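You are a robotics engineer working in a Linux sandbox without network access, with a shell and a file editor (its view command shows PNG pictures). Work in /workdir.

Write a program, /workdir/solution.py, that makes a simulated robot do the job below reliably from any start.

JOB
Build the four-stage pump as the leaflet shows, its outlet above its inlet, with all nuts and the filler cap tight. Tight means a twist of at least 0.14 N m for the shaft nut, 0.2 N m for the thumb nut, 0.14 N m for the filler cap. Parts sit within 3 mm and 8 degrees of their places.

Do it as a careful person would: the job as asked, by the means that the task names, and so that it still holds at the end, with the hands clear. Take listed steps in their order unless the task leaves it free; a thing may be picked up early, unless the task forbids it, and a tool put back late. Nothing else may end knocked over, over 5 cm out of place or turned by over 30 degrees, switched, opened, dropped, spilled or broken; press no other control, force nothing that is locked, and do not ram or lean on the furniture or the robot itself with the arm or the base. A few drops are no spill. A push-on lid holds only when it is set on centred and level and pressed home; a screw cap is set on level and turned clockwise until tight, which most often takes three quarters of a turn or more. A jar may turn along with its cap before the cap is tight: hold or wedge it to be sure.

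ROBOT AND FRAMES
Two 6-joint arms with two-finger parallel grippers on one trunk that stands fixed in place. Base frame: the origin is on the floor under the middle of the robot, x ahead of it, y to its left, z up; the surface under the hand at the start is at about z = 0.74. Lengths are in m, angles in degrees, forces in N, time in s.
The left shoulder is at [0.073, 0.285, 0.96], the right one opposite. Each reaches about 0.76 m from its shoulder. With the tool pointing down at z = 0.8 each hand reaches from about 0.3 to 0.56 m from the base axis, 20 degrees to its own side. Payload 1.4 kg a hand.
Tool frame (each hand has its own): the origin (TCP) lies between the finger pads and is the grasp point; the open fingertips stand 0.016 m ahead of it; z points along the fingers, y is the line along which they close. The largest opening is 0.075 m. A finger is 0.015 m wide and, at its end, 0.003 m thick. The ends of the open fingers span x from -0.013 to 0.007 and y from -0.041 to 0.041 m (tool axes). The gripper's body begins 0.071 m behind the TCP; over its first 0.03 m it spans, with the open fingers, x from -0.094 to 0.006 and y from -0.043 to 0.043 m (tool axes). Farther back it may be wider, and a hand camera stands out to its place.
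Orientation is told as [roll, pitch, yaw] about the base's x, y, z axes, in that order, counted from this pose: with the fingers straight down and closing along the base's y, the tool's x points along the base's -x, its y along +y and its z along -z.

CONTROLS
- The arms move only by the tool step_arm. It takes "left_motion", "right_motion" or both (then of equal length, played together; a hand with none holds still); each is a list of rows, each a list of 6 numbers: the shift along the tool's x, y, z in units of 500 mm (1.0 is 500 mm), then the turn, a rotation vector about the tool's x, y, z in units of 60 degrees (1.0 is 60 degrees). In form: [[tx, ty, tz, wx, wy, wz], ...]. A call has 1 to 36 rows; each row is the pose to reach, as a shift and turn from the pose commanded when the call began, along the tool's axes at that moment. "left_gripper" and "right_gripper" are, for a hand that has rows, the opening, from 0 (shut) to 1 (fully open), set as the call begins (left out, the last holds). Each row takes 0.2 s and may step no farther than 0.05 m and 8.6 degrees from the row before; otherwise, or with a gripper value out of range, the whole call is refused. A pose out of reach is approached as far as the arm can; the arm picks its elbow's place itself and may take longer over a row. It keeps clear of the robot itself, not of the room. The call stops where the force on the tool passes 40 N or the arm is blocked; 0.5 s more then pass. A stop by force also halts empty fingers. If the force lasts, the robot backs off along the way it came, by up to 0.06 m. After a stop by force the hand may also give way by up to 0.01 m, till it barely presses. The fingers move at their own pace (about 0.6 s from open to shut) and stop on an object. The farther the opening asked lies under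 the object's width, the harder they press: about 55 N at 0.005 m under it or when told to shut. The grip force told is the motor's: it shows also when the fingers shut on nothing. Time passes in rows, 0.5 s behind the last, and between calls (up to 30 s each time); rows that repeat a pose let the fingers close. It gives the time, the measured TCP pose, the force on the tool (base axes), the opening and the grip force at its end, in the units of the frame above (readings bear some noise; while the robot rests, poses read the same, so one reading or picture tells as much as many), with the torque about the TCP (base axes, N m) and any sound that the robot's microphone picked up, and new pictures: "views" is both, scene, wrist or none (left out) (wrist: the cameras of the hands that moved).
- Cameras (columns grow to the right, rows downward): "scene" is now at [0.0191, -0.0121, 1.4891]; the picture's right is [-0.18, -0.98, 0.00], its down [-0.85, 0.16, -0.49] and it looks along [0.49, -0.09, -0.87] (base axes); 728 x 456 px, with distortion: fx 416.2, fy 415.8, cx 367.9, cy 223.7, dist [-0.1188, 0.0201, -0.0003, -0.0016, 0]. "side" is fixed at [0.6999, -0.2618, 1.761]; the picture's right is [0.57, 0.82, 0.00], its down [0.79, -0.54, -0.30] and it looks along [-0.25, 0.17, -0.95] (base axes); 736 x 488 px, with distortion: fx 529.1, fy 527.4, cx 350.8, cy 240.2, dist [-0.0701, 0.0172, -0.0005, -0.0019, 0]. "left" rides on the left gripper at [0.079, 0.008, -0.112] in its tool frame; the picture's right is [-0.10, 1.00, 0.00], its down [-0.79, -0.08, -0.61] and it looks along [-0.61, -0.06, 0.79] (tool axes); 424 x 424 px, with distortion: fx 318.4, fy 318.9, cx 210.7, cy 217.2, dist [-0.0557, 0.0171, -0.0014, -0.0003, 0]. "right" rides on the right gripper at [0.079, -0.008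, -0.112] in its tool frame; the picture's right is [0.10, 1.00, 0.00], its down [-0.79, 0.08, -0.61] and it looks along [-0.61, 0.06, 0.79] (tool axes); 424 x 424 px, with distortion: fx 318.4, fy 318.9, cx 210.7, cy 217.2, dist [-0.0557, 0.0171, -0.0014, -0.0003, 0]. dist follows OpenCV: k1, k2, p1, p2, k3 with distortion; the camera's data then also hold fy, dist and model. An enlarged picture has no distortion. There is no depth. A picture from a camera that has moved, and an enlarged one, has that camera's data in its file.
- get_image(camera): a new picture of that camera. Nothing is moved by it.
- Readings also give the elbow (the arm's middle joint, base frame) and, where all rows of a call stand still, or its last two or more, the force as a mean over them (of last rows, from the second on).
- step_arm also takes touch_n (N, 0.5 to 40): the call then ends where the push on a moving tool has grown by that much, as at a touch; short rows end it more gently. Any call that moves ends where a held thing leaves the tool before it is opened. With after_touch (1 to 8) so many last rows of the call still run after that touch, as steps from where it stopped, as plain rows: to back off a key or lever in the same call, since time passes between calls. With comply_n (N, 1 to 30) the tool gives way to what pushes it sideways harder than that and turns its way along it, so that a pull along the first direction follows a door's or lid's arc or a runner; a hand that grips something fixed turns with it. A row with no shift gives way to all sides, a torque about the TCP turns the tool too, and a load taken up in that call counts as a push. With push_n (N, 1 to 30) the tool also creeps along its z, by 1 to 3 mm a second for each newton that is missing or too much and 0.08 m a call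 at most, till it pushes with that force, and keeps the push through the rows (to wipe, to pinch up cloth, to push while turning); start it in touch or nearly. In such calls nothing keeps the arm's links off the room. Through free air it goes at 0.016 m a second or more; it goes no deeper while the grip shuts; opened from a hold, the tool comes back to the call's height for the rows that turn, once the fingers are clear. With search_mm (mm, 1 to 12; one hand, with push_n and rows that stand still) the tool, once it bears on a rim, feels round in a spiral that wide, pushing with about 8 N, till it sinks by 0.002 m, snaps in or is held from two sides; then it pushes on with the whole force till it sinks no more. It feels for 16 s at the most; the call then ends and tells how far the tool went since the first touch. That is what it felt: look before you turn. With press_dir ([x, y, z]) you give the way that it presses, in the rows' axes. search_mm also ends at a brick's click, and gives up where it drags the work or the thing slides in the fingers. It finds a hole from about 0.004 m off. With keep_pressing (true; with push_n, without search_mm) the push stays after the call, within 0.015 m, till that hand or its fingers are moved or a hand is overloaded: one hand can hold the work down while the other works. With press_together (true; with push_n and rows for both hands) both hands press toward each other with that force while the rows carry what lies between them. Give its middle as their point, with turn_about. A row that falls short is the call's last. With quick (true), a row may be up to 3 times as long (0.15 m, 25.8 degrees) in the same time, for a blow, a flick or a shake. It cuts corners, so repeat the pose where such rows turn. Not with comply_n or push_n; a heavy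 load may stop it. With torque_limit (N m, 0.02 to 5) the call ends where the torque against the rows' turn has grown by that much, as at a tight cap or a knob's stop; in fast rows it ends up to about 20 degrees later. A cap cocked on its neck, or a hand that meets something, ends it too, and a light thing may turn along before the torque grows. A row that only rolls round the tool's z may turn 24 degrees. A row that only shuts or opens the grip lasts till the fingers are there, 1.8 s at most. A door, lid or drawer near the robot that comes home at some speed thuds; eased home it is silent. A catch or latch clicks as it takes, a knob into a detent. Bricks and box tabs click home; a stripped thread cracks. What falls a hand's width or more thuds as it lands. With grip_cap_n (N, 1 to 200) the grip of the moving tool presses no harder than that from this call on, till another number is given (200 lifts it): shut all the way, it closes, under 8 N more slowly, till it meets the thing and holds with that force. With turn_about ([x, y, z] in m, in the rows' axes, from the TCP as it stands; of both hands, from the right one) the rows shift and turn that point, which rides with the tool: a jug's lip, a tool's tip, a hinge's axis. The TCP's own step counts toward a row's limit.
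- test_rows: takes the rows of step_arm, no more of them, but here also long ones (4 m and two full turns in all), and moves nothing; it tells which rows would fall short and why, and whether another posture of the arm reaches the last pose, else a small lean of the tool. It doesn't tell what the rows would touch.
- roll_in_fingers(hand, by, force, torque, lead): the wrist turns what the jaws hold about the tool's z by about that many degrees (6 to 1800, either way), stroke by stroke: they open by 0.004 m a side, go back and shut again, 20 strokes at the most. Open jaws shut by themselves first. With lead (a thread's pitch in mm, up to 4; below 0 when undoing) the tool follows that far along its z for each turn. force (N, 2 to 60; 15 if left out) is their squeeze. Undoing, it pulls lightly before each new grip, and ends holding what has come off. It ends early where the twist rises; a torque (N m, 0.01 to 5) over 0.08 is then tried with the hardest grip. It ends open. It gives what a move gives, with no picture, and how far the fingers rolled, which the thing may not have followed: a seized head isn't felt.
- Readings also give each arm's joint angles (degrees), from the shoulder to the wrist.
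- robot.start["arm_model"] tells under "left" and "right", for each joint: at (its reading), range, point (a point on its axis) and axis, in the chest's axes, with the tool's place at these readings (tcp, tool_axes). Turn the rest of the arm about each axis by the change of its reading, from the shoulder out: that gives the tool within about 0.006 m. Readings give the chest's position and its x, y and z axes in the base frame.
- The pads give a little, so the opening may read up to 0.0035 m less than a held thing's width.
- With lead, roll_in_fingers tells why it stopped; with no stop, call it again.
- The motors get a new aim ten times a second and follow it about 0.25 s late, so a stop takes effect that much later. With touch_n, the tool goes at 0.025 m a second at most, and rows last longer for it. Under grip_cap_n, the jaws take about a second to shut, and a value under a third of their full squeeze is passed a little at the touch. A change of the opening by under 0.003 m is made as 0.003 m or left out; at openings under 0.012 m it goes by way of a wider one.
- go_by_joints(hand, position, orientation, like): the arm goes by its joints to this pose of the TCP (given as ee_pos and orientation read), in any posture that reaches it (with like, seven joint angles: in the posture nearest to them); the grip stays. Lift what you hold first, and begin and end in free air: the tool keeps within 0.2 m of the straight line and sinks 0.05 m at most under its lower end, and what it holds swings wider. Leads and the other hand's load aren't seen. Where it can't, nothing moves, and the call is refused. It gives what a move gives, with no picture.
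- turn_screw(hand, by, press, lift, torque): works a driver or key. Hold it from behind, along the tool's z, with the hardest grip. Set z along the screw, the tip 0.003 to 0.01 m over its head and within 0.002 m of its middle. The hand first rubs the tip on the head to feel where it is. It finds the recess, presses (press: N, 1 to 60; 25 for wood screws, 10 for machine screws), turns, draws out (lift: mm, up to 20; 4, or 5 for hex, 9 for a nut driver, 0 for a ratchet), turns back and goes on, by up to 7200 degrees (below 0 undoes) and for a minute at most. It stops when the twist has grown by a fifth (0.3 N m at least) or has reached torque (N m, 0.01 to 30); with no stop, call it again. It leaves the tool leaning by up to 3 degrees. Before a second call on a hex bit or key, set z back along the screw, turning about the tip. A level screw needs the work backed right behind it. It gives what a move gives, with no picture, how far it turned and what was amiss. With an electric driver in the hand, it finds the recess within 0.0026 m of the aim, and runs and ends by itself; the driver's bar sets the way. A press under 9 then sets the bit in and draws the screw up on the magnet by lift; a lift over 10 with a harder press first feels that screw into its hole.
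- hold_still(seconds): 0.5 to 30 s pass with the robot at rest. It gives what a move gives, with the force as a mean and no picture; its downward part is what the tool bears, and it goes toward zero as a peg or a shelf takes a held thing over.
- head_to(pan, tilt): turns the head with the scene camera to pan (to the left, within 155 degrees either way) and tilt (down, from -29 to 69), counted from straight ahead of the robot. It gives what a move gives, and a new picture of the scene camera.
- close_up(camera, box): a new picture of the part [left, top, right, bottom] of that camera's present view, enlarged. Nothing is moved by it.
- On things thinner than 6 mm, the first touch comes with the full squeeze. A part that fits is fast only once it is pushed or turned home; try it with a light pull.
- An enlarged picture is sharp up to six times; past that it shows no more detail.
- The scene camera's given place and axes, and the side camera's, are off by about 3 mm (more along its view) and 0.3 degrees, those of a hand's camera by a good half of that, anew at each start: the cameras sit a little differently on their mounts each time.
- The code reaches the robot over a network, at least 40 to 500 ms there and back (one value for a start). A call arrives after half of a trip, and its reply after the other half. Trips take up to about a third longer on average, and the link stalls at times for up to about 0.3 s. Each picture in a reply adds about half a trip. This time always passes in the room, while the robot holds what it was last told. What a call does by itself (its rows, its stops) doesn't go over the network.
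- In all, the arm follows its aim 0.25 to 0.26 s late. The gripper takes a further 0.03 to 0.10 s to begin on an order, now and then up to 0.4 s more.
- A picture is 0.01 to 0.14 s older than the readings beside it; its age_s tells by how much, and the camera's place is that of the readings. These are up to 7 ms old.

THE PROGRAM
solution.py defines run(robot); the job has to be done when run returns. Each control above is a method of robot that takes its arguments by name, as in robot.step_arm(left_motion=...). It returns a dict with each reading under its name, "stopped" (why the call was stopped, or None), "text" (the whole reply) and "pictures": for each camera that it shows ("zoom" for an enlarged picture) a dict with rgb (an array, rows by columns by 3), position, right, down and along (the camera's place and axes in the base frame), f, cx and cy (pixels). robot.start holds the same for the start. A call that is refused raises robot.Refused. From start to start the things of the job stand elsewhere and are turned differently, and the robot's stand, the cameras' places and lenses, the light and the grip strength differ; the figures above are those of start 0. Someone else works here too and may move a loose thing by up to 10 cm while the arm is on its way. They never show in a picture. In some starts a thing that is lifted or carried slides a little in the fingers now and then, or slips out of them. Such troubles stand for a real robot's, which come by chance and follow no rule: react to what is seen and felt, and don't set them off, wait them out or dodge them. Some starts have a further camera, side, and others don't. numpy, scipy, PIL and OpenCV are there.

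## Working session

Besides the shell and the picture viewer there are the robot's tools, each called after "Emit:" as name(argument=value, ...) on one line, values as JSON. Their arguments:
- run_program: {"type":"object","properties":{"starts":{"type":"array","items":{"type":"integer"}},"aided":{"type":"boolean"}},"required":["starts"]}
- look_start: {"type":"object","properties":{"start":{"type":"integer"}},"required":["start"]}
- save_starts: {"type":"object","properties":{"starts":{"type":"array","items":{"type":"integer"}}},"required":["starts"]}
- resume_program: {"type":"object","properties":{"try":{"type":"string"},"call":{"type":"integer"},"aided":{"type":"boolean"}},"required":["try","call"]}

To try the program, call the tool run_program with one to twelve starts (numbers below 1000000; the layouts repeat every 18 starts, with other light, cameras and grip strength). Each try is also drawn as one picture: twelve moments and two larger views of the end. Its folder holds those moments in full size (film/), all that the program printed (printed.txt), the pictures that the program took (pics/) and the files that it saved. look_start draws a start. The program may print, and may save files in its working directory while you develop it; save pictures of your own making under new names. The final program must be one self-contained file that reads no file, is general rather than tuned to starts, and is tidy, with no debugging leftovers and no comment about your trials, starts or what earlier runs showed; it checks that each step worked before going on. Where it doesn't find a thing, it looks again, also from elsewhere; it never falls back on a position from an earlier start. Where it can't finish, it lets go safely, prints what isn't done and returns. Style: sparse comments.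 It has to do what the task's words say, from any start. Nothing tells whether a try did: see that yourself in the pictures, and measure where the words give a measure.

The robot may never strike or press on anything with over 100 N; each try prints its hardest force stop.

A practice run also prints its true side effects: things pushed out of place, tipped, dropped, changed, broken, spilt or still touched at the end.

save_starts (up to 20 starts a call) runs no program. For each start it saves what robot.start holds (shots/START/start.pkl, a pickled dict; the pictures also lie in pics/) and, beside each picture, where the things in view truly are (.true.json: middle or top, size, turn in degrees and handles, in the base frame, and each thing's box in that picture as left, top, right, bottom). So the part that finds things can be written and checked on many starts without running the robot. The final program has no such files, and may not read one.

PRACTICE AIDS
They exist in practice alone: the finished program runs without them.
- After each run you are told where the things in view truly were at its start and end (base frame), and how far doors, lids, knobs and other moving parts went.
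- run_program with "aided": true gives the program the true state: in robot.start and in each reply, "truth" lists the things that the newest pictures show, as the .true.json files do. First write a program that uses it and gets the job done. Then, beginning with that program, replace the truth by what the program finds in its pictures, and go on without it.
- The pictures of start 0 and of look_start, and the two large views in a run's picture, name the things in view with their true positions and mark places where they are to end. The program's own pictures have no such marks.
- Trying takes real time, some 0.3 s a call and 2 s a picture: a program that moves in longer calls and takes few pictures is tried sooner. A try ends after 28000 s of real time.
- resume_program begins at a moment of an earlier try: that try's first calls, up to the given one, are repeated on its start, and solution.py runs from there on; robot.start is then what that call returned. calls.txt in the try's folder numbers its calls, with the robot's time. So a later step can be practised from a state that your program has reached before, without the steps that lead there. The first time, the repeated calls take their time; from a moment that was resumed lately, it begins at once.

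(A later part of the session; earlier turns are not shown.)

```bash
cd /workdir; cat src/d_arm.py
```

```text
# ---------------------------------------------------------------- the arms

def between(a, b, shares):
    """Poses on the straight way from pose a to pose b."""
    shares = np.asarray(shares, float)[:, None]
    return a[0] + shares * (b[0] - a[0]), rotation(shares * rotvec(b[1] @ a[1].T)) @ a[1]


def resampled(way, marks):
    return np.array([np.interp(marks, np.arange(len(way)), joint) for joint in way.T]).T


def spread(way, shares):
    """Postures at these shares of a way's length."""
    lengths = np.r_[0, np.cumsum(travel(way) + 1e-9)]
    return resampled(way, np.interp(shares * lengths[-1], lengths, np.arange(len(way))))


def travel(way):
    return np.linalg.norm(np.diff(way, axis=0) * [2, 2, 2, 1, 1, 0.5], axis=1)


class Arm:
    """One arm, moved in true coordinates by way of an error model learnt from its camera."""

    # Joint offsets, sag, shift and turn of the arm's base, shift and turn of the tool.
    SPREAD = np.r_[np.array([0.7, 0.7, 0.7, 4, 2.5, 3, 0.5, 0.5, 1, 0.5]) * DEG,
                   [0.015] * 3, [0.4 * DEG] * 3, [0.003] * 3, [0.7 * DEG] * 3]
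    STICTION = np.array([0.12, 0.33, 0.22, 0.2, 0.25, 0.22]) * DEG
    STIFFNESS = np.array([80, 80, 80, 15, 15, 15])

    def __init__(self, robot, hand):
        self.robot, self.hand = robot, hand
        self.side = 1 if hand == "left" else -1
        self.link = Linkage(robot.start, hand)
        self.errors = np.zeros(len(self.SPREAD))
        self.doubt = np.diag(self.SPREAD)
        self.sightings = []
        self.finger_shift = np.zeros(3)
        self.read(robot.start)
        self.lens = View(robot.start["pictures"][hand])
        self.mount = self.lens.seen_from(*self.link.forward(self.q))
        self.aim, self.adrift = self.q, True
        self.home = self.link.inverse(np.array([0.22, 0.47 * self.side, 0.98]), leaning(30 * self.side, 20))
        self.held = None

    def read(self, reply):
        turn = Rotation.from_euler("xyz", reply[self.hand + "_orientation"], degrees=True).as_matrix()
        self.q = self.link.refined(self.link.from_readings(reply[self.hand + "_joint angles"]),
                                   reply[self.hand + "_ee_pos"], turn @ FLIP)
        self.width = reply[self.hand + "_width"]
        self.twist = reply[self.hand + "_ft_torque"][2]
        self.stopped = reply.get("stopped")

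    @staticmethod
    def bend(q, e):
        pitch = np.cumsum(q[..., 1:4], axis=-1)
        sag = np.zeros(q.shape)
        sag[..., 1:4] = e[6:9] * np.sin(pitch + [0, np.pi / 2, 0])
        sag[..., 4] = e[9] * np.cos(pitch[..., 2]) * np.sin(q[..., 4])
        return e[:6] + sag

    def pose(self, q=None, errors=None):
        """True pose of the tool at these readings."""
        q = self.q if q is None else q
        e = self.errors if errors is None else errors
        p, R = self.link.forward(q + self.bend(q, e))
        R = R @ rotation(e[19:22])
        p = p + R @ (e[16:19] + self.finger_shift) - self.link.base
        tilt = rotation(e[13:16])
        return self.link.base + e[10:13] + apply(tilt, p), tilt @ R

    def angles(self, p, R):
        """Readings at which the tool truly has this pose."""
        e = self.errors
        back = rotation(-e[13:16])
        R = back @ R
        p = apply(back, p - self.link.base - e[10:13]) + self.link.base - R @ (e[16:19] + self.finger_shift)
        true = self.link.inverse(p, R @ rotation(-e[19:22]))
        return true - self.bend(true - self.bend(true - e[:6], e), e)

    def margin(self, p, R):
        return self.link.margin(self.angles(p, R))

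    def narrow_limits(self):
        """The joints' stops lie at true angles, so what a reading is off by is lost from its range."""
        shift = -2 * self.errors[:6]
        self.link.limits += np.c_[shift.clip(min=0), shift.clip(max=0)]
        self.link.limits[3, 1] -= 4 * DEG

    def forearm(self, p, R):
        """True points along the forearm with the tool at this pose."""
        q = self.angles(p, R)
        return self.link.forearm(q + self.bend(q, self.errors)) + self.errors[10:13]

    def camera(self, q=None, errors=None):
        p, R = self.pose(q, errors)
        return p + R @ (self.mount[0] - self.finger_shift), R @ self.mount[1]

    def look(self, points):
        """An enlarged picture of the points, placed where the camera truly is."""
        box = self.lens.box_round(points, self.camera())
        view = View(self.robot.close_up(camera=self.hand, box=box)["pictures"]["zoom"])
        axes = view.R @ self.mount[1].T
        self.q = self.link.refined(self.q, view.p - axes @ self.mount[0], axes)
        view.p, view.R = self.camera()
        p, R = self.pose()
        for solid in finger_solids(self.width):
            view.cover(p + solid @ R.T)
        return view

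    def find_fingers(self):
        """Measures where the open fingers lie before the camera; tells whether they were found."""
        p, R = self.pose()
        view = self.look(p + box_points([-0.005, 0, 0], [0.005, 0.047, 0.016]) @ R.T)
        view.mask[:] = 0
        p, R = self.pose()
        fit = fit_model(view, finger_edges(self.width), p, R, slack(2, 0.17))
        if fit.score > 0.55:
            self.finger_shift = self.finger_shift + (fit.t - p) @ R
        return fit.score > 0.55

    def misjudged(self, q, errors, t):
        """The twist by which a thing at t would seem off if the errors were these."""
        (p, R), (p1, R1) = self.camera(q), self.camera(q, errors)
        turn = R @ R1.T
        return np.r_[p + turn @ (t - p1) - t, rotvec(turn)]

    def uncertainty(self, t):
        """One-sigma twists of a thing at t as this arm's camera sees it."""
        B = np.array([self.misjudged(self.q, self.errors + 0.01 * d, t) / 0.01 for d in self.doubt.T]).T
        return np.linalg.cholesky(B @ B.T + slack(0.6, 0.15) ** 2)

    def learn(self, view, fit, t, R):
        """Refines the error model from a fit of a thing whose true pose is (t, R)."""
        weight = np.linalg.inv(np.linalg.cholesky(fit.cov + slack(0.4, 0.12) ** 2))
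        self.sightings.append((self.q, (fit.t - view.p) @ view.R, view.R.T @ fit.R, t, R, weight))

        def residuals(x):
            rows = []
            for q, seen_t, seen_R, t, R, weight in self.sightings:
                p, axes = self.camera(q, x * self.SPREAD)
                rows.append(weight @ np.r_[p + axes @ seen_t - t, rotvec(axes @ seen_R @ R.T)])
            return np.concatenate(rows)

        x = self.errors / self.SPREAD
        for round_ in range(3):
            r = residuals(x)
            J = np.array([residuals(x + 1e-3 * d) - r for d in np.eye(len(x))]).T / 1e-3
            weights = 1 / np.sqrt(1 + (r / 3) ** 2) if round_ else np.ones(len(r))
            H = (J * weights[:, None]).T @ J + np.eye(len(x))
            x = x - np.linalg.solve(H, J.T @ (weights * r) + x)
        self.errors = x * self.SPREAD
        self.doubt = self.SPREAD[:, None] * np.linalg.cholesky(np.linalg.inv(H))

    def nearest(self, p, R):
        """The posture at this place with the least extra lean."""
        tilts = rotation(np.outer(np.arange(0, 41, 2) * -DEG, np.cross(UP, unit((p - self.link.base) * [1, 1, 0]))))
        q = self.angles(p, tilts @ R)
        margins = self.link.margin(q)
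        return q[np.argmax(margins.clip(max=2))]

    def send(self, aims, grip=None, **options):
        """Plays joint aims as rows; tells whether they ran to the end."""
        for k in range(0, len(aims), 36):
            p0, R0 = self.link.forward(self.aim)
            p, R = self.link.forward(aims[k:k + 36])
            rows = np.c_[(p - p0) @ R0 / 0.5, rotvec(R0.T @ R) / DEG / 60]
            order = {self.hand + "_motion": rows.tolist(), **options}
            if grip is not None:
                order[self.hand + "_gripper"] = float(np.clip(grip / 0.075, 0, 1))
            reply = self.robot.step_arm(**order)
            self.read(reply)
            short = self.stopped or "out of reach" in reply["text"]
            self.aim = self.q if short else aims[k:k + 36][-1]
            self.adrift = self.adrift or bool(short)
            if self.held and ("left the tool" in reply["text"] or not self.holds(self.held.size)):
                name, self.held = self.held.name, None
                raise Trouble("the %s slipped out of the fingers" % name)
            if short:
                return False
        return True

    def with_lead(self, way, keep, press):
        """Aims that lead each joint by as much as its friction, the load and a downward press hold it back."""
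        load = (self.held.size.weight if self.held else 0.0) - press
        heights = self.link.forward(way[:, None] + 1e-3 * np.vstack([np.zeros(6), np.eye(6)]))[0][..., 2]
        way = way + (heights[:, 1:] - heights[:, :1]) / 1e-3 * load / self.STIFFNESS
        lead = np.clip(self.aim - way[0], -keep * self.STICTION, keep * self.STICTION)
        aims = way + np.linspace(1, 0, len(way))[:, None] * (self.aim - way[0] - lead)
        aims[0] += lead
        for k, step in enumerate(np.diff(way, axis=0), 1):
            full = np.sign(step) * np.maximum(self.STICTION, np.sign(step) * lead)
            lead = lead + np.clip(full - lead, -10 * np.abs(step), 10 * np.abs(step))
            aims[k] += lead
        return np.clip(aims, self.link.limits[:, 0] + 0.005, self.link.limits[:, 1] - 0.005)

    def follow(self, path, speed=0.2, spin=38.0, keep=1.0, press=0.0, haste=(1.0,), **options):
        """Goes through joint postures, in m/s and degrees/s scaled along the way by haste, easing into the last."""
        way = np.vstack([self.q, path])
        if np.isnan(way).any():
            raise Trouble("a pose is out of reach")
        way = self.with_lead(resampled(way, np.linspace(0, len(way) - 1, min(12 * len(way), 320))), keep, press)
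        p, R = self.link.forward(way)
        turns = np.linalg.norm(rotvec(R[:-1].transpose(0, 2, 1) @ R[1:]), axis=1) / DEG
        haste = np.interp(np.linspace(0, 1, len(turns)), np.linspace(0, 1, len(haste)), haste)
        seconds = np.maximum(np.linalg.norm(np.diff(p, axis=0), axis=1) / speed, turns / spin) / haste
        rows = np.r_[0, np.cumsum(seconds)] / 0.2
        paces = np.r_[np.ones(int(rows[-1]) + 1), 0.4, 0.1]
        marks = np.interp(np.cumsum(paces) / paces.sum() * rows[-1], rows, np.arange(len(rows)))
        return self.send(resampled(way, marks), **options)

    def straight(self, p, R=None, **options):
        start = self.pose()
        goal = p, start[1] if R is None else R
        return self.follow(self.angles(*between(start, goal, np.linspace(0, 1, 7)[1:])), **options)

    def settle(self, p, R, within=0.0007, tries=5, weights=(1, 1, 0.6)):
        """Nudges the tool to a pose, by the first three joints alone once its turn is right; gives the miss."""
        for _ in range(tries):
            here, axes = self.pose()
            if np.linalg.norm(rotvec(axes @ R.T)) > 0.9 * DEG:
                goal = self.angles(p, R)
            elif np.linalg.norm((here - p) * weights) > within:
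                J = (self.pose(self.q + 1e-3 * np.eye(6)[:3])[0] - here).T / 1e-3
                goal = self.q + np.r_[np.linalg.solve(J.T @ J + 1e-4 * EYE, J.T @ (p - here)), 0, 0, 0]
            else:
                break
            self.follow(goal, speed=0.012, keep=4.0)
        return np.linalg.norm(self.pose()[0] - p)

    def grip(self, width):
        self.send(self.aim[None], grip=width)

    def holds(self, size):
        return abs(self.width - 2 * size.waist + 0.001) < 0.004

    def jump(self, q):
        """Goes to a posture by the joints, which also makes the aim known again."""
        p, R = self.link.forward(q)
        angles = Rotation.from_matrix(R @ FLIP).as_euler("xyz", degrees=True)
        self.read(self.robot.go_by_joints(hand=self.hand, position=p.tolist(), orientation=angles.tolist()))
        self.aim, self.adrift = q, False
```

```bash
cd /workdir; cat src/h_job.py | sed -n 1,340p
```

```text
# ---------------------------------------------------------------- the job

PITCH = 0.00125
JOINT_FRICTION = 0.1
# Where to try a part on its post, ahead and aside. A push makes the soft hand slide ahead, so most fall short.
SPOTS = np.array([[-0.7, 0], [-2.5, 0], [-1, 1.7], [-1, -1.7], [1, 0],
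                  [-4, 0], [-2.5, 2.7], [-2.5, -2.7], [1, 2.7], [1, -2.7]]) * MM
LOOSE_HEIGHT = (1, 1, 0.3)
CALIBRATION_VIEWS = [(0.32, 0, 25, 0), (0.26, -25, 40, 0), (0.26, 25, 20, 0), (0.26, 30, 45, 12), (0.28, -25, 15, -12),
                     (0.22, 0, 35, 0)]


class Stroke:
    """The hand's way round a nut, with the post's place as found from each of three headings."""

    def __init__(self, arm, place, lean, first, last, post):
        self.arm, self.place, self.size = arm, place, KINDS[place.name]
        self.lean, self.first, self.last = lean, first, last
        self.headings, self.posts = np.linspace(last, first, 3), np.tile(post, (3, 1))

    def pose(self, z, heading):
        post = [np.interp(heading, self.headings, axis) for axis in self.posts.T]
        return grasp_pose(self.place.name, post + (z - self.place.seat) * UP, heading, self.lean)

    def swing(self, z, start, end, **options):
        path = [self.arm.angles(*self.pose(z, heading)) for heading in np.linspace(start, end, 16)[1:]]
        return self.arm.follow(path, **options)

    def clasp(self):
        self.arm.grip(self.size.squeeze)
        if not self.arm.holds(self.size):
            raise Trouble("the fingers missed the %s" % self.place.name)


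class Job:
    def __init__(self, robot):
        self.robot = robot
        self.arms = [Arm(robot, hand) for hand in ("left", "right")]
        self.head = HeadCamera(robot)
        self.bench = self.planner = None
        self.done = 0
        self.left_at = None
        self.mishaps = (Trouble, robot.Refused, ValueError, cv2.error)

    # ------------------------------------------------------------ getting about

    def go(self, arm, goal, without=None, **options):
        """Moves to a posture by the shortest way that is clear, slowly where it is tight."""
        def with_lifts(q):
            p, R = arm.pose(q)
            back = unit((arm.link.base - p) * [1, 1, 0])
            along = -unit(R[:, 2] * [1, 1, 0] - R[:, 0] * [1, 1, 0])
            shifts = [0.05 * UP, 0.05 * along + 0.01 * UP, 0.07 * (along + UP), 0.12 * UP,
                      0.12 * back + (1.02 - p[2]) * UP, (1.06 - p[2]) * UP]
            lifts = [arm.nearest(p + shift, R) for shift in shifts]
            return [q] + [lifted for lifted in lifts if arm.link.margin(lifted) > 0]

        load = arm.held and arm.held.balls()
        routes = [np.array([arm.q, a, b, goal]) for a in with_lifts(arm.q) for b in with_lifts(goal)]
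        routes.sort(key=lambda route: travel(route).sum())
        best, spare = None, -np.inf
        for route in routes:
            way = spread(route, 0.5 - 0.5 * np.cos(np.linspace(0, np.pi, 40 + int(12 * travel(route).sum()))))
            p, R = arm.pose(way)
            gap = self.bench.clearance(arm, p, R, options.get("grip", arm.width), without, load)
            ends = [gap[k] - 0.002 + 0.15 * np.linalg.norm(p - p[k], axis=1) for k in (0, -1)]
            room = (gap - np.minimum(np.minimum(*ends), 0.025)).min()
            if room > spare:
                best, spare = (way, gap), room
            if spare >= 0:
                break
        log("go", arm.hand, "spare %.1f" % (spare * 1e3), best[1].min() * 1e3)
        way, gap = best
        if not arm.follow(way[1:], haste=np.clip(ndimage.minimum_filter1d(gap, 5) / 0.035, 0.25, 1), **options):
            raise Trouble("the arm was stopped: %s" % (arm.stopped or "out of reach"))

    def nearest_arm(self, t):
        return min(self.arms, key=lambda arm: np.linalg.norm(arm.link.base - t))

    def park(self, arm):
        if np.abs(arm.q - arm.home).max() > 5 * DEG:
            self.go(arm, arm.home, speed=0.24)
        if arm.adrift:
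            arm.jump(arm.home)

    def view_from(self, arm, target, distance, turn=0.0, lean=25.0, roll=0.0):
        """Moves the hand's camera to where it sees the target past the fingers."""
        turns, leans, distances = [0, -12, 12, -25, 25], [0, 8, 16, 26], [0, 0.03, 0.06, 0.1, 0.15]
        extra = np.stack(np.meshgrid(turns, leans, distances), -1).reshape(-1, 3)
        R = leaning(bearing(target - arm.link.base) + turn + extra[:, 0], lean + extra[:, 1]) @ about(2, roll * DEG)
        p = target - R @ arm.mount[1] @ unit(np.array([0, -0.3, 1])) * (distance + extra[:, 2:]) - R @ arm.mount[0]
        cost = self.bench.strain(arm, p, R, arm.width, least=0.02) + np.abs(extra) @ [0.02, 0.04, 10]
        if not np.isfinite(cost.min()):
            raise Trouble("there is no place to look from")
        q = arm.angles(p[cost.argmin()], R[cost.argmin()])
        self.go(arm, q)
        if arm.adrift:
            arm.jump(q)

    # ------------------------------------------------------------ looking

    def calibrate(self, arm):
        """Learns the arm's errors from views of the pump's base."""
        bench = self.bench
        for distance, turn, lean, roll in CALIBRATION_VIEWS:
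            with suppress(*self.mishaps):
                self.view_from(arm, bench.at(0, 0.04), distance, turn, lean, roll)
                view = arm.look(box_points(bench.at(0, 0.09), [0.09, 0.1, 0.11]))
                fit = search_model(view, bench.edges(), bench.t, bench.R, arm.uncertainty(bench.t))
                log("calib", arm.hand, "%.2f" % fit.score, (fit.t - bench.t) * 1e3)
                if fit.score > 0.4:
                    arm.learn(view, fit, bench.t, bench.R)
        if len(arm.sightings) < 2:
            raise Trouble("the %s hand's camera does not find the pump" % arm.hand)
        arm.narrow_limits()
        found = arm.find_fingers()
        self.park(arm)
        if not found:
            arm.find_fingers()
        log("fingers", found, arm.finger_shift * 1e3, arm.errors[:6] / DEG)

    def find(self, name, count=1):
        """The loose parts of a kind: from the head, then more closely, then from the hands."""
        bench = self.bench
        for arm in self.arms:
            self.park(arm)
        looks = [(self.head, None)]
        looks += [(self.head, np.array([x, y, TABLE])) for x in (0.4, 0.68) for y in (0, 0.33, -0.33)]
        looks += [(arm, bench.t + [x, y * arm.side, 0])
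                  for x, y in ((0.13, 0.03), (0, 0.16), (-0.12, 0.03)) for arm in self.arms]
        for camera, spot in looks:
            with suppress(Trouble):
                if camera is not self.head:
                    self.view_from(camera, spot, 0.3)
                Survey(bench, camera, None if spot is None else box_points(spot, [0.18, 0.2, 0]))
            if camera is not self.head:
                self.park(camera)
            if len(bench.parts(name)) >= count:
                return bench.parts(name)
        raise Trouble("the %s is nowhere to be seen" % name)

    def sight(self, arm, part, cov=None):
        """Measures a loose part with the hand's camera; gives how sure that is."""
        view, edges = arm.look(part.outline(0.014 if cov is None else 0.006)), part_edges(part.name)
        fit = Fit(part.t, part.R)
        if cov is not None:
            fit = fit_model(view, edges, part.t, part.R, widened(cov, 0.9, [0.4, 0.4, 1]))
        B = arm.uncertainty(part.t)
        B = widened(B @ B.T, 4 if cov is None else 2, [0.3, 0.3, 5])
        for yaw in np.arange(0, part.size.period % 360 or 1, 10):
            if fit.score < 0.6:
                fit = max(fit, search_model(view, edges, part.t, about(2, yaw * DEG) @ part.R, B, 0.6, 3), key=by_score)
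        log("sight", part.name, "%.2f" % fit.score, (fit.t - part.t) * 1e3, rotvec(fit.R) / DEG)
        keep("sight", view, name=part.name, t=fit.t, Rt=fit.R, score=fit.score)
        if fit.score < 0.35:
            self.bench.loose.remove(part)
            raise Trouble("the %s is not where it was" % part.name)
        part.t, part.R = fit.t, upright(fit.R) @ fit.R
        return fit.cov

    def see_held(self, arm):
        """Measures how the part lies in the fingers; tells whether that is still as it was thought to."""
        held, edges = arm.held, part_edges(arm.held.name)
        p, R = arm.pose()
        fit = Fit(p, R)
        for margin, shift, turn, tries in ((0.006, 1.0, 3, 6), (0.014, 3.0, 12, 24)):
            if fit.score < 0.38:
                view = arm.look(p + held.outline(margin) @ R.T)
                p, R = arm.pose()
                B = np.kron(np.eye(2), R) @ slack([shift, 0.5, shift], [1, turn, 1])
                fit = max(fit, search_model(view, edges, p + R @ held.t, R @ held.R, B, 0.45, tries), key=by_score)
        t, axes = (fit.t - p) @ R, R.T @ fit.R
        log("held", held.name, "%.2f" % fit.score, (t - held.t) * 1e3, rotvec(axes @ held.R.T) / DEG)
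        keep("held", view, name=held.name, t=fit.t, Rt=fit.R, score=fit.score)
        if fit.score < 0.3:
            return False
        steady = np.linalg.norm(t - held.t) < 0.006 and axes[:, 2] @ held.R[:, 2] > np.cos(9 * DEG)
        held.t, held.R = t, axes
        return steady

    def see_pump(self, arm, height):
        """The pump's pose as this arm finds it from where it is."""
        bench = self.bench
        view = arm.look(box_points(bench.at(0, height), [0.03, 0.06, 0.07]))
        if arm.held:
            p, R = arm.pose()
            view.cover(p + arm.held.outline(0.001) @ R.T)
        B = arm.uncertainty(bench.t)
        fit = search_model(view, bench.edges(), bench.t, bench.R, widened(B @ B.T, 0.7, 0.1), 0.45, 4)
        log("pump", "%.2f" % fit.score, (fit.t + fit.R[:, 2] * height - bench.at(0, height)) * 1e3, rotvec(fit.R @ bench.R.T) / DEG)
        keep("pump", view, t=fit.t, Rt=fit.R, score=fit.score, built=[(b.name, b.t, b.R) for b in bench.built], bench=(bench.t, bench.R))
        return fit if fit.score > 0.35 else Fit(bench.t, bench.R)

    def see_on_post(self, arm, place, heights):
        """The pump as found from here, and the height of a part's foot on its post, if it is near one of these."""
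        size = KINDS[place.name]
        pump = self.see_pump(arm, min(max(heights) + 0.02, 0.17))
        yaws = [place.yaw] if place.yaw is not None else np.arange(0, size.period, 7) if place.torque else [0]
        guesses = [Part(place.name, pump.t + pump.R @ [0, place.y, z], pump.R @ about(2, yaw * DEG))
                   for z in heights for yaw in yaws]
        view = arm.look(np.vstack([part.outline(0.008) for part in guesses]))
        fit = Fit(pump.t, pump.R)
        for part in guesses:
            if fit.score < 0.6:
                B = slack([0.6, 0.6, 2], [1, 1, 3])
                fit = max(fit, fit_model(view, self.bench.edges_of(part, pump), part.t, part.R, B), key=by_score)
        for part in guesses if fit.score < 0.42 and not place.torque else []:
            for cock in rotation(8 * DEG * toward(np.arange(0, 360, 60))) if fit.score < 0.6 else []:
                cocked = fit_model(view, self.bench.edges_of(part, pump), part.t, cock @ part.R, slack([1, 1, 2], 3), 1)
                fit = max(fit, cocked, key=by_score) if cocked.score > 0.52 else fit
        t = (fit.t - pump.t) @ pump.R
        log("on post", place.name, "%.2f" % fit.score, t * 1e3, rotvec(fit.R) / DEG)
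        keep("post", view, name=place.name, t=fit.t, Rt=fit.R, score=fit.score)
        return pump, (t[2] if fit.score > 0.42 else None)

    # ------------------------------------------------------------ handling

    def hover(self, plan):
        arm, part = plan.arm, plan.part
        p, R = grasp_pose(part.name, part.t, plan.pick, plan.lean)
        self.go(arm, arm.nearest(p + (part.size.height + 0.035) * UP, R), grip=0.075)
        return self.sight(arm, part)

    def pick(self, plan, cov):
        arm, part, size = plan.arm, plan.part, plan.part.size
        p, R = grasp_pose(part.name, part.t, plan.pick, plan.lean)
        arm.grip(size.opening)
        self.go(arm, arm.nearest(p + (size.height - size.tips + 0.008) * UP, R), speed=0.08)
        self.sight(arm, part, cov)
        p, R = grasp_pose(part.name, part.t, plan.pick, plan.lean)
        arm.settle(*arm.pose(arm.nearest(p + (size.height - size.tips + 0.004) * UP, R)), within=0.0015)
        arm.straight(p, R, speed=0.04)
        if arm.settle(p, R) > 0.005:
            raise Trouble("the fingers do not get round the %s" % part.name)
        arm.grip(size.squeeze)
        log("gripped", part.name, "width %.1f" % (arm.width * 1e3), (arm.pose()[0] - p) * 1e3)
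        if not arm.holds(size):
            raise Trouble("the fingers missed the %s" % part.name)
        p, R = arm.pose()
        arm.held = Part(part.name, (part.t - p) @ R * [1, 0, 1], R.T @ part.R)
        self.bench.loose.remove(part)
        arm.follow(arm.nearest(p + 0.025 * UP, R), speed=0.06)

    def carrying(self, arm, t, heading, yaw=None, tilt=0.0):
        """The tool's pose that has the held part at t, upright or tipped back about its middle."""
        held = arm.held
        R = leaning(heading, np.arctan2(-held.R[0, 2], -held.R[2, 2]) / DEG)
        R = upright(R @ held.R) @ R
        if yaw is not None:
            R = about(2, wrap(yaw - bearing((R @ held.R)[:, 0]), held.size.period) * DEG) @ R
        R = rotation(tilt * DEG * toward(heading - 90)) @ R
        return t + held.size.height / 2 * (UP - R @ held.R[:, 2]) - R @ held.t, R

    def let_go(self, arm, width):
        arm.held = None
        arm.grip(width)

    def set_down(self, arm, spot, heading, tilt=0.0):
        self.go(arm, arm.angles(*self.carrying(arm, spot + 0.015 * UP, heading, tilt=tilt)))
        self.see_held(arm)
        for z in (0.005, 0.001, -0.003, -0.006):
            p, R = self.carrying(arm, spot + z * UP, heading, tilt=tilt)
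            arm.straight(p, R, speed=0.03)
            if arm.pose()[0][2] > p[2] + 0.002:
                break
        p, R = arm.pose()
        part = Part(arm.held.name, p + R @ arm.held.t, upright(R @ arm.held.R) @ R @ arm.held.R)
        log("set down", part.name, (part.t - spot) * 1e3, tilt)
        part.t[2] = self.bench.level
        self.let_go(arm, part.size.opening)
        self.bench.loose.append(part)
        arm.follow(arm.nearest(p + (part.size.height + 0.01) * UP, R), speed=0.06)

    def put_aside(self, arm):
        """Sets the held part on a free spot, tipped forward if the hand would meet the table otherwise."""
        options = [(spot, bearing(spot - arm.link.base) + turn)
                   for spot in self.planner.free_spots(arm.held) for turn in (0, -20, 20, -40, 40)]
        for tilt in (0, -6, -12, -20) if options else ():
            poses = [self.carrying(arm, *option, tilt=tilt) for option in options]
            cost = self.bench.strain(arm, *map(np.array, zip(*poses)), arm.held.size.opening)
            if np.isfinite(cost.min()):
                return self.set_down(arm, *options[cost.argmin()], tilt)
        raise Trouble("there is no room to set the %s down" % arm.held.name)

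    def pull_nearer(self, part):
        """Hooks the shut fingertips into the bore of a part that is too far to grip, and draws it in."""
        arm = self.nearest_arm(part.t)
        heading = bearing(part.t - arm.link.base)

        def hook(lean):
            return grasp_pose(part.name, part.t + (part.size.height - 0.003 - part.size.tips) * UP, heading, lean)

        leans = np.arange(30, 64.0)
        cost = self.bench.strain(arm, *hook(leans), 0.0, part)
        if not np.isfinite(cost.min()):
            raise Trouble("the %s is out of reach" % part.name)
        p, R = hook(leans[cost.argmin()])
        self.go(arm, arm.nearest(p + 0.025 * UP, R), grip=0.075)
        self.sight(arm, part, self.sight(arm, part))
        p, R = hook(leans[cost.argmin()])
        ways = -np.linspace(0.01, 0.05, 5)[:, None, None] * toward(heading + np.array([0, -25, 25, -50, 50]))
        room = gaps(part.t + ways, part.size.radius, self.bench.blocks(part) + self.bench.tray).min(0)
        way = ways[-1, room.clip(max=0.015).argmax()]
        arm.grip(0.0)
        arm.straight(p + 0.01 * UP, R, speed=0.04)
        arm.settle(p + 0.008 * UP, R, within=0.001)
        arm.straight(p - 0.001 * UP, R, speed=0.02)
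        log("hooked", leans[cost.argmin()], (arm.pose()[0] - p) * 1e3)
        arm.straight(p + way - 0.001 * UP, R, speed=0.03)
        log("pulled", (arm.pose()[0] - p - way) * 1e3)
        arm.straight(p + way + 0.03 * UP, R, speed=0.06)
        self.bench.loose.remove(part)
        self.bench.loose.append(Part(part.name, part.t + way, part.R))

    def fetch(self, place):
        """Takes a part in a grip that suits its place, setting it down on the way if need be."""
        for _ in range(4):
            self.planner.last = plan = self.planner.best(place, self.find(place.name))
            if not np.isfinite(plan.cost):
                self.pull_nearer(plan.part)
                continue
            cov = self.hover(plan)
            self.planner.last = plan = self.planner.refined(plan, place)
            log("plan", place.name, plan.arm.hand, {k: np.round(v, 3).tolist() for k, v in vars(plan).items() if k not in ("arm", "part", "cell", "turn") and v is not None})
            if np.isfinite(plan.cost):
                self.pick(plan, cov)
                if plan.spot is None:
                    return plan
                self.set_down(plan.arm, plan.spot, plan.place)
        raise Trouble("there is no good grip on the %s" % place.name)

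    # ------------------------------------------------------------ putting parts on

    def tilt_for(self, arm, place, heading):
        """How far to tip a diffuser back, so that the fingers' roots pass the rods."""
        tilts = np.arange(5.0) if place.name == "diffuser" else np.zeros(1)
        poses = [self.carrying(arm, self.bench.at(place.y, place.rest + 0.003), heading, tilt=tilt) for tilt in tilts]
        gap = self.bench.clearance(arm, *map(np.array, zip(*poses)), arm.width + 0.002)
```

```bash
cd /workdir; cat src/h_job.py | sed -n 340,660p
```

```text
        gap = self.bench.clearance(arm, *map(np.array, zip(*poses)), arm.width + 0.002)
        return tilts[gap.clip(max=0.003).argmax()]

    def line_up(self, arm, place, heading):
        """Brings the held part right over its post; gives the tool's pose for each height, turn and spot."""
        pump, tilt = Fit(self.bench.t, self.bench.R), 0.0

        def pose_at(z, turn=0.0, spot=SPOTS[0]):
            yaw = None if place.yaw is None else bearing(pump.R[:, 0]) + place.yaw + turn
            t = pump.t + pump.R @ [0, place.y, z] + spot @ toward([heading, heading + 90])
            return self.carrying(arm, t, heading + turn, yaw, tilt)

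        self.go(arm, arm.angles(*pose_at(place.entry + HOVER)))
        for _ in range(3):
            if not self.see_held(arm):
                raise Trouble("the %s has slid in the fingers" % place.name)
            pump = self.see_pump(arm, place.entry - 0.02)
            tilt = self.tilt_for(arm, place, heading)
            log("tilt", tilt)
            goal = pose_at(place.entry + 0.005)
            if np.linalg.norm((arm.pose()[0] - goal[0]) * LOOSE_HEIGHT) < 0.0011:
                break
            arm.straight(*goal, speed=0.03)
            arm.settle(*goal, weights=LOOSE_HEIGHT)
        return pose_at

    def wiggle(self, arm, pose_at, z, radius, twist):
        """Rubs round in a circle while bearing lightly down."""
        arm.straight(*pose_at(z), speed=0.02, press=1.3)
        path = []
        for angle in np.arange(30, 721, 30):
            size = min(1, angle / 120, (720 - angle) / 120)
            p, R = pose_at(z, twist * size * np.sin(angle * DEG / 2))
            path.append(arm.angles(p + radius * size * toward(angle), R))
        arm.follow(path, speed=0.01, spin=12, press=1.3)

    def lower(self, arm, place, pose_at, goal):
        """Lowers the held part along its post, easing it past what it catches on; gives the height and spot reached."""
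        def height():
            return goal + arm.pose()[0][2] - pose_at(goal)[0][2]

        marks = np.r_[place.entry - np.array([0.003, 0.01, 0.018, 0.026, 0.045]), place.seat + np.array([0.02, 0.01])]
        last = goal - (0.002 if goal < place.rest + 0.001 else 0)
        spot = SPOTS[0]
        for z in sorted(marks[(marks > goal + 0.003) & (marks < place.entry)], reverse=True) + [last]:
            arm.straight(*pose_at(z, spot=spot), speed=0.03)
            log("lower %.1f" % (z * 1e3), (arm.pose()[0] - pose_at(z)[0]) * 1e3)
            for k in range(len(SPOTS) + 2):
                stuck = height()
                if stuck < max(z, goal) + 0.0025:
                    break
                if k in (1, 6):
                    spot = SPOTS[0]
                    self.wiggle(arm, pose_at, stuck, 0.0017 + 0.0003 * k, (3 + k) * (place.name == "impeller"))
                elif k:
                    spot = SPOTS[k - 1 - (k > 6)]
                    arm.straight(*pose_at(stuck + 0.004, spot=spot), speed=0.03)
                    arm.settle(*pose_at(stuck + 0.004, spot=spot), tries=2, weights=LOOSE_HEIGHT)
                arm.straight(*pose_at(min(z, max(z - 0.003, stuck - 0.006)), spot=spot), speed=0.03)
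                log("wiggled" if k in (1, 6) else "hopped" if k else "pushed", (arm.pose()[0] - pose_at(z)[0]) * 1e3)
            if height() > max(z, goal) + 0.0025:
                break
        return height(), spot

    def put_on(self, place):
        self.left_at = None
        plan = self.fetch(place)
        arm = plan.arm
        for _ in range(3):
            pose_at = self.line_up(arm, place, plan.place)
            z, spot = self.lower(arm, place, pose_at, plan.lowest)
            if z < max(place.entry - (0.025 if place.name == "diffuser" else 0.004), plan.lowest + 0.0025):
                break
            arm.straight(*pose_at(place.entry + HOVER), speed=0.04)
        else:
            raise Trouble("the %s does not go onto its post" % place.name)
        if place.torque:
            free = self.planner.turning_room(arm, place, plan.lean)[:plan.cell[1]][::-1]
            turn = min(90, 5 * np.argmin(np.r_[free, False]))
            log("first turn", turn, "z %.1f" % (z * 1e3))
            first_turn = [arm.angles(*pose_at(z - 0.0015, -a, spot)) for a in np.linspace(0, turn, 10)[1:]]
            arm.follow(first_turn, spin=30, torque_limit=place.torque)
        self.left_at = z
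        self.let_go(arm, KINDS[place.name].release)
        return arm

    def inspect(self, arm, place):
        """Height of a part on its post, seen from the front; None if it is not there."""
        heights = np.arange(place.seat, place.entry, 0.005)
        for turn, distance in ((0, 0.2), (25 * arm.side, 0.22)):
            self.view_from(arm, self.bench.at(place.y, place.seat + 0.02), distance, turn, 30)
            for guesses in (heights[:3], heights[3:]):
                z = self.see_on_post(arm, place, guesses)[1] if len(guesses) else None
                if z is not None:
                    return z
        return None

    def press_home(self, arm, place, z, radius):
        """Bears on a hanging part on both sides of its post and rubs it down."""
        size, bench = KINDS[place.name], self.bench
        faces = {"diffuser": (0.03, size.height), "impeller": (0.022, 0.009), "head": (0.036, HEAD.top * MM)}
        width, top = faces.get(place.name, (0.013, size.height))
        headings, leans = self.planner.headings, np.arange(20, 66, 2.5)[:, None]

        def bearing_on(pump, z, heading, lean):
            R = leaning(heading, lean)
            return pump.t + pump.R @ [0, place.y, z + top] - R @ CORNER, R

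        cost = sum(bench.strain(arm, *bearing_on(bench, height, headings, leans), width, least=-0.002)
                   for height in (z, place.seat))
        i, k = np.unravel_index((cost + (HEADINGS / 30) ** 2 + leans / 40).argmin(), cost.shape)
        if not np.isfinite(cost[i, k]):
            raise Trouble("the %s hangs out of reach" % place.name)
        self.go(arm, arm.angles(*bearing_on(bench, z + 0.012, headings[k], leans[i, 0])), grip=width + 0.012)
        pump = self.see_pump(arm, z + 0.04)

        def pose_at(z, turn=0.0):
            return bearing_on(pump, z, headings[k] + turn, leans[i, 0])

        arm.settle(*pose_at(z + 0.004), within=0.001)
        arm.grip(width)
        self.wiggle(arm, pose_at, z, radius, 10 * (place.name == "impeller"))
        arm.straight(*pose_at(max(place.seat - 0.002, z - 0.008)), speed=0.02)
        arm.straight(*pose_at(z + 0.01), speed=0.05, grip=width + 0.012)

    # ------------------------------------------------------------ screwing

    def straddle(self, at_hand, place, z, span=150.0):
        """Brings the open fingers round a nut at the start of a stroke, finding its post on the way there."""
        arm, lean, first, last = self.planner.strokes(place, at_hand, span)
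        log("strokes", arm.hand, lean, first, last)
        stroke = Stroke(arm, place, lean, first, last, self.bench.at(place.y, place.seat))
        for other in self.arms:
            if other is not arm:
                self.park(other)
        for k, heading in enumerate(stroke.headings):
            if k:
                stroke.swing(z + 0.02, stroke.headings[k - 1], heading)
            else:
                self.go(arm, arm.nearest(*stroke.pose(z + 0.02, heading)), grip=stroke.size.opening)
            if np.linalg.norm(arm.pose()[0] - stroke.pose(z + 0.02, heading)[0]) > 0.012:
                raise Trouble("the hand does not get over the %s" % place.name)
            pump = self.see_pump(arm, min(z, 0.17))
            stroke.posts[k] = pump.t + pump.R @ [0, place.y, place.seat]
        arm.straight(*stroke.pose(z, first), speed=0.04)
        return stroke

    def turn_down(self, at_hand, place, z, until=None):
        """Turns a nut down till it stops the hand, or by counting its turns to a height; gives the arm."""
        stroke = self.straddle(at_hand, place, z)
        arm, first, last = stroke.arm, stroke.first, stroke.last
        stops, turned, unseen, sightings = 0, 0.0, np.inf, []
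        while turned < 720 + 1.5 * 360 * (place.rest - place.seat) / PITCH:
            if unseen > 500:
                pump, seen = self.see_on_post(arm, place, [z])
                stroke.posts[2], unseen = (stroke.posts[2] + pump.t + pump.R @ [0, place.y, place.seat]) / 2, 0.0
                if seen and until is None:
                    sinking = all(seen < height - 0.001 for when, height in sightings if turned - when > 1000)
                    if not sinking:
                        log("STALLED", seen)
                        break
                    sightings.append((turned, seen))
                    z = max(seen, z - 0.001)
            end = last if until is None else max(last, first - (z - until) / PITCH * 360)
            if end > first - 15:
                break
            stroke.clasp()
            spin = 40 if z > place.seat + 0.0012 else 25
            free = stroke.swing(z - 0.002, first, end, spin=spin, torque_limit=place.torque)
            heading = bearing(-arm.pose()[1][:, 0])
            log("stroke z %.1f" % (z * 1e3), "to %.0f" % heading, free, (arm.pose()[0] - stroke.pose(z, heading)[0]) * 1e3, arm.twist)
            turned, unseen = turned + first - heading, unseen + first - heading
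            z = max(z - (first - heading) / 360 * PITCH, place.seat)
            arm.grip(stroke.size.opening)
            stops = 0 if free else stops + 1
            if stops > 1 and first - heading < 30 or stops > 4 or end > last:
                break
            stroke.swing(z, heading, first, spin=42)
        return arm

    def tighten(self, at_hand, place):
        """Twists a seated nut in short steps till it has taken its torque in two strokes running; gives the arm."""
        stroke = self.straddle(at_hand, place, place.seat, span=48.0)
        arm, taken = stroke.arm, 0
        for _ in range(14):
            stroke.clasp()
            twists = []
            for heading in np.linspace(stroke.first, stroke.last, 9)[1:]:
                arm.follow(arm.angles(*stroke.pose(place.seat - 0.001, heading)), spin=20)
                twists.append(arm.twist)
            log("wring", place.name, np.array(twists), (arm.pose()[0] - stroke.pose(place.seat, heading)[0]) * 1e3)
            arm.grip(stroke.size.opening)
            taken = taken + 1 if max(twists) > place.tight + JOINT_FRICTION else 0
            if taken == 2:
                return arm
            stroke.swing(place.seat, stroke.last, stroke.first, spin=42)
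        raise Trouble("the %s does not get tight" % place.name)

    def screw_down(self, arm, place, z):
        """The head would tip under one tight thumb nut, so the first only comes near its seat till the second is on."""
        for _ in range(3):
            until = place.seat + 0.002 * (z > place.seat + 0.003) if place is THUMB_NUTS[0] else None
            arm = self.turn_down(arm, place, z, until)
            z = self.inspect(arm, place)
            if z is None or z < place.seat + 0.0013:
                break
        if z is None or z > place.seat + 0.0013:
            raise Trouble("the %s is not screwed home" % place.name)
        if place not in THUMB_NUTS:
            self.tighten(arm, place)
        elif place is THUMB_NUTS[1]:
            for nut in THUMB_NUTS + THUMB_NUTS[:1]:
                arm = self.tighten(arm, nut)

    # ------------------------------------------------------------ the whole job

    def prepare(self):
        for arm in self.arms:
            arm.jump(arm.home)
        self.bench = find_pump(self.head)
        self.planner = Planner(self.bench, self.arms)
        Survey(self.bench, self.head)
        for arm in self.arms:
            self.calibrate(arm)

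    def recover(self):
        for arm in self.arms:
            if arm.held:
                self.put_aside(arm)
            arm.grip(min(arm.width + 0.012, 0.075))
            self.park(arm)

    def seat(self, arm, place):
        """Sees to it that the part is all the way down its post; gives its height."""
        for radius in (0.002, 0.003, 0.004, 0.005, 0.003):
            z = self.inspect(arm, place)
            if z is None:
                raise Trouble("the %s is not on its post" % place.name)
            if z < place.rest + (0.0025 if place.torque else 0.0013):
                return z
            self.press_home(arm, place, z, radius)
        raise Trouble("the %s does not go all the way down" % place.name)

    def is_on_post(self, arm, place):
        """Whether a part has got onto this place's post: it is seen there, or was let go there and is missing."""
        unfitted = [later.name for later in STEPS[self.done:]].count(place.name)
        Survey(self.bench, self.head)
        if len(self.bench.parts(place.name)) >= unfitted:
            return False
        if self.inspect(arm, place) is not None:
            return True
        if self.left_at is None:
            return False
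        try:
            self.find(place.name, unfitted)
            return False
        except Trouble:
            self.press_home(arm, place, self.left_at, 0.004)
            return True

    def install(self, place):
        arm = self.nearest_arm(self.bench.t)
        self.planner.start_afresh()
        for attempt in range(8):
            try:
                if attempt:
                    self.recover()
                if not (attempt and self.is_on_post(arm, place)):
                    arm = self.put_on(place)
                z = self.seat(arm, place)
                if place.torque:
                    self.screw_down(arm, place, z)
                self.bench.built.append(Part(place.name, self.bench.at(place.y, place.seat), self.bench.R))
                return
            except self.mishaps as trouble:
                log("TROUBLE", trouble)
                checkpoint("t%d.%d" % (self.done, attempt), self)
                reason = trouble
                self.planner.shun_last()
        raise Trouble(reason)

    def build(self):
        for place in STEPS[self.done:]:
            checkpoint(self.done, self)
            self.install(place)
            self.done += 1

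    def withdraw(self):
        """Sets down what is held and takes both hands clear."""
        for _ in range(3):
            with suppress(*self.mishaps):
                return self.recover()
        print("The hands could not be taken clear.")

    def stands_true(self):
        """Whether the pump still stands in its fixture as it did."""
        bench = self.bench
        view = self.head.look(box_points(bench.at(0, 0.09), [0.07, 0.09, 0.11]))
        fit = search_model(view, bench.edges(), bench.t, bench.R, slack(1, 1))
        shift = fit.t + 0.18 * fit.R[:, 2] - bench.at(0, 0.18)
        log("stands", "%.2f" % fit.score, shift * 1e3)
        return fit.score > 0.3 and np.linalg.norm(shift) < 0.005


def run(robot):
    job = Job(robot)
    try:
        job.prepare()
        job.build()
    except Exception as trouble:
        print("Stopped: %s. Not done: %s." % (trouble, ", ".join(place.name for place in STEPS[job.done:])))
    if job.bench:
        job.withdraw()
        if not job.stands_true():
            print("The pump does not stand true in its fixture.")
```

```bash
cd /workdir; cat dev/harness.py dev/res.py dev/build.sh dev/full.py; ls runs/045_start333; grep -n "checkpoint\|CK" runs/045_start333/printed.txt | tail -5; tail -60 runs/045_start333/printed.txt | cut -c1-220
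```

```text
# ===== dev harness =====
import pickle, time, sys, traceback, io
np.set_printoptions(precision=2, suppress=True, linewidth=200)
real_run = run
View.__getstate__ = lambda s: {k: v for k, v in vars(s).items() if k not in ('rgb', 'channels', 'mask')}
RAW = []; KEPT = []; CALLS = [0]; CKPT = {}; LOG = []; CLOCK = [0]
def keep(tag, view, **k):
    d = dict(tag=tag, png=cv2.imencode('.jpg', view.rgb, [cv2.IMWRITE_JPEG_QUALITY, 96])[1], p=view.p, R=view.R, f=view.f, c=view.c, call=CALLS[0], mask=cv2.imencode('.png', view.mask)[1]); d.update(k); KEPT.append(d)
def log(*a):
    LOG.append('%4d %5.0f ' % (CALLS[0], CLOCK[0]) + ' '.join(str(x) for x in a))
    with open('live.txt', 'a') as f: f.write(LOG[-1] + '\n')
def sounds(arm):
    return ''
class Proxy:
    def __init__(s, robot): s._r = robot; s.start = robot.start; s.Refused = robot.Refused; s.truth = robot.start.get('truth'); s.seen = set()
    def __getattr__(s, name):
        f = getattr(s._r, name)
        def call(**k):
            CALLS[0] += 1
            r = f(**k)
            RAW.append((CALLS[0], name, {k: v for k, v in r.items() if k not in ('pictures', 'text', 'truth')}, {k: (v['position'], v['right'], v['down'], v['along']) for k, v in r.get('pictures', {}).items()}))
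            CLOCK[0] = r.get('clock', CLOCK[0])
            if r.get('truth'): s.truth = r['truth']
            extra = [l for l in r['text'].split('\n') if not l.startswith(('clock', 'left_', 'right_', 'left joints', 'right joints', 'chest', 'head pan')) and l.strip()]
            if name != 'close_up' and (extra or r.get('stopped')): log('   >>', name, r.get('stopped'), ' | '.join(extra)[:300])
            return r
        return call
class _P(pickle.Pickler):
    def persistent_id(s, o):
        if isinstance(o, Proxy): return 'robot'
        if isinstance(o, type) and globals().get(o.__name__) is o and o is not SimpleNamespace: return o.__name__
def checkpoint(tag, state):
    b = io.BytesIO(); _P(b).dump(state); CKPT[tag] = (CALLS[0], b.getvalue()); log('CHECKPOINT', tag, CALLS[0])
def restore(run, tag, robot):
    n, b = pickle.load(open(f'/workdir/runs/{run}/ckpt.pkl', 'rb'))[tag]
    class U(pickle.Unpickler):
        def persistent_load(s, k): return robot if k == 'robot' else globals()[k]
        def find_class(s, m, n): return robot.Refused if n == 'Refused' else super().find_class(m, n)
    CALLS[0] = n
    return U(io.BytesIO(b)).load()
def run(robot):
    t0 = time.time()
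    try: main(Proxy(robot))
    except Exception:
        log(traceback.format_exc()); print(traceback.format_exc()[-500:])
    pickle.dump(KEPT, open('kept.pkl', 'wb')); pickle.dump(MOVES, open('moves.pkl', 'wb')); pickle.dump(RAW, open('raw.pkl', 'wb')); pickle.dump(CKPT, open('ckpt.pkl', 'wb')); open('log.txt', 'w').write('\n'.join(LOG) + '\n')
    print(' | '.join(l.split(None, 3)[0] + ' ' + l.split(None, 3)[3][:46] for l in LOG if ' TROUBLE ' in l)[:600])
    print('calls', CALLS[0], 'clock %.0f' % CLOCK[0], 'real %.0f' % (time.time() - t0), 'cpu %.0f' % time.process_time())
MOVES = []
_follow = Arm.follow
def _logged(self, path, **k):
    before = (self.aim, self.q); r = _follow(self, path, **k)
    MOVES.append((CALLS[0], self.hand, before[0], before[1], np.atleast_2d(path)[-1], self.aim, self.q, k.get('speed', .2), k.get('keep', 1), self.held and self.held.name))
    return r
Arm.follow = _logged
def resume(robot, run, tag, steps=1, again=False):
    job = restore(run, tag, robot); job.left_at = None
    for place in STEPS[job.done:job.done + steps]:
        checkpoint(job.done, job)
        if again:
            job.recover(); arm = job.nearest_arm(job.bench.t); job.left_at = again
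            log('ON POST', job.is_on_post(arm, place)); log('SEAT', job.seat(arm, place))
        else: job.install(place)
        job.done += 1
    job.withdraw()
#!/bin/sh
cd /workdir; cat src/*.py dev/harness.py "$@" > solution.py; python3 -c "import ast;ast.parse(open('solution.py').read())"
def main(robot): real_run(robot)
calls.txt
ckpt.pkl
film
film.png
kept.pkl
live.txt
log.txt
moves.pkl
pics
printed.txt
raw.pkl
solution.py
7:    checkpoint(job.done, job); job.install(place); job.done += 1
11 left z 142.3 base 0.03 0:3/1 2:13/1 5:21/1 7:30/3 10:36/2 13:38/3 16:34/3 19:30/4 22:38/4 25:29/4
Traceback (most recent call last):
  File "solution.py", line 2118, in run
    try: main(Proxy(robot))
         ~~~~^^^^^^^^^^^^^^
  File "solution.py", line 2182, in main
    checkpoint(job.done, job); job.install(place); job.done += 1
                               ~~~~~~~~~~~^^^^^^^
  File "solution.py", line 2038, in install
    raise Trouble(reason)
<run_path>.Trouble: the fingers do not get round the diffuser

102 the impeller is not where it was | 512 the impeller is not where it was | 823 the fingers do not get round the diffuser | 846 the fingers do not get round the diffuser | 869 the fingers do not get round the diffuser 
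calls 984 clock 1608 real 1313 cpu 76
```

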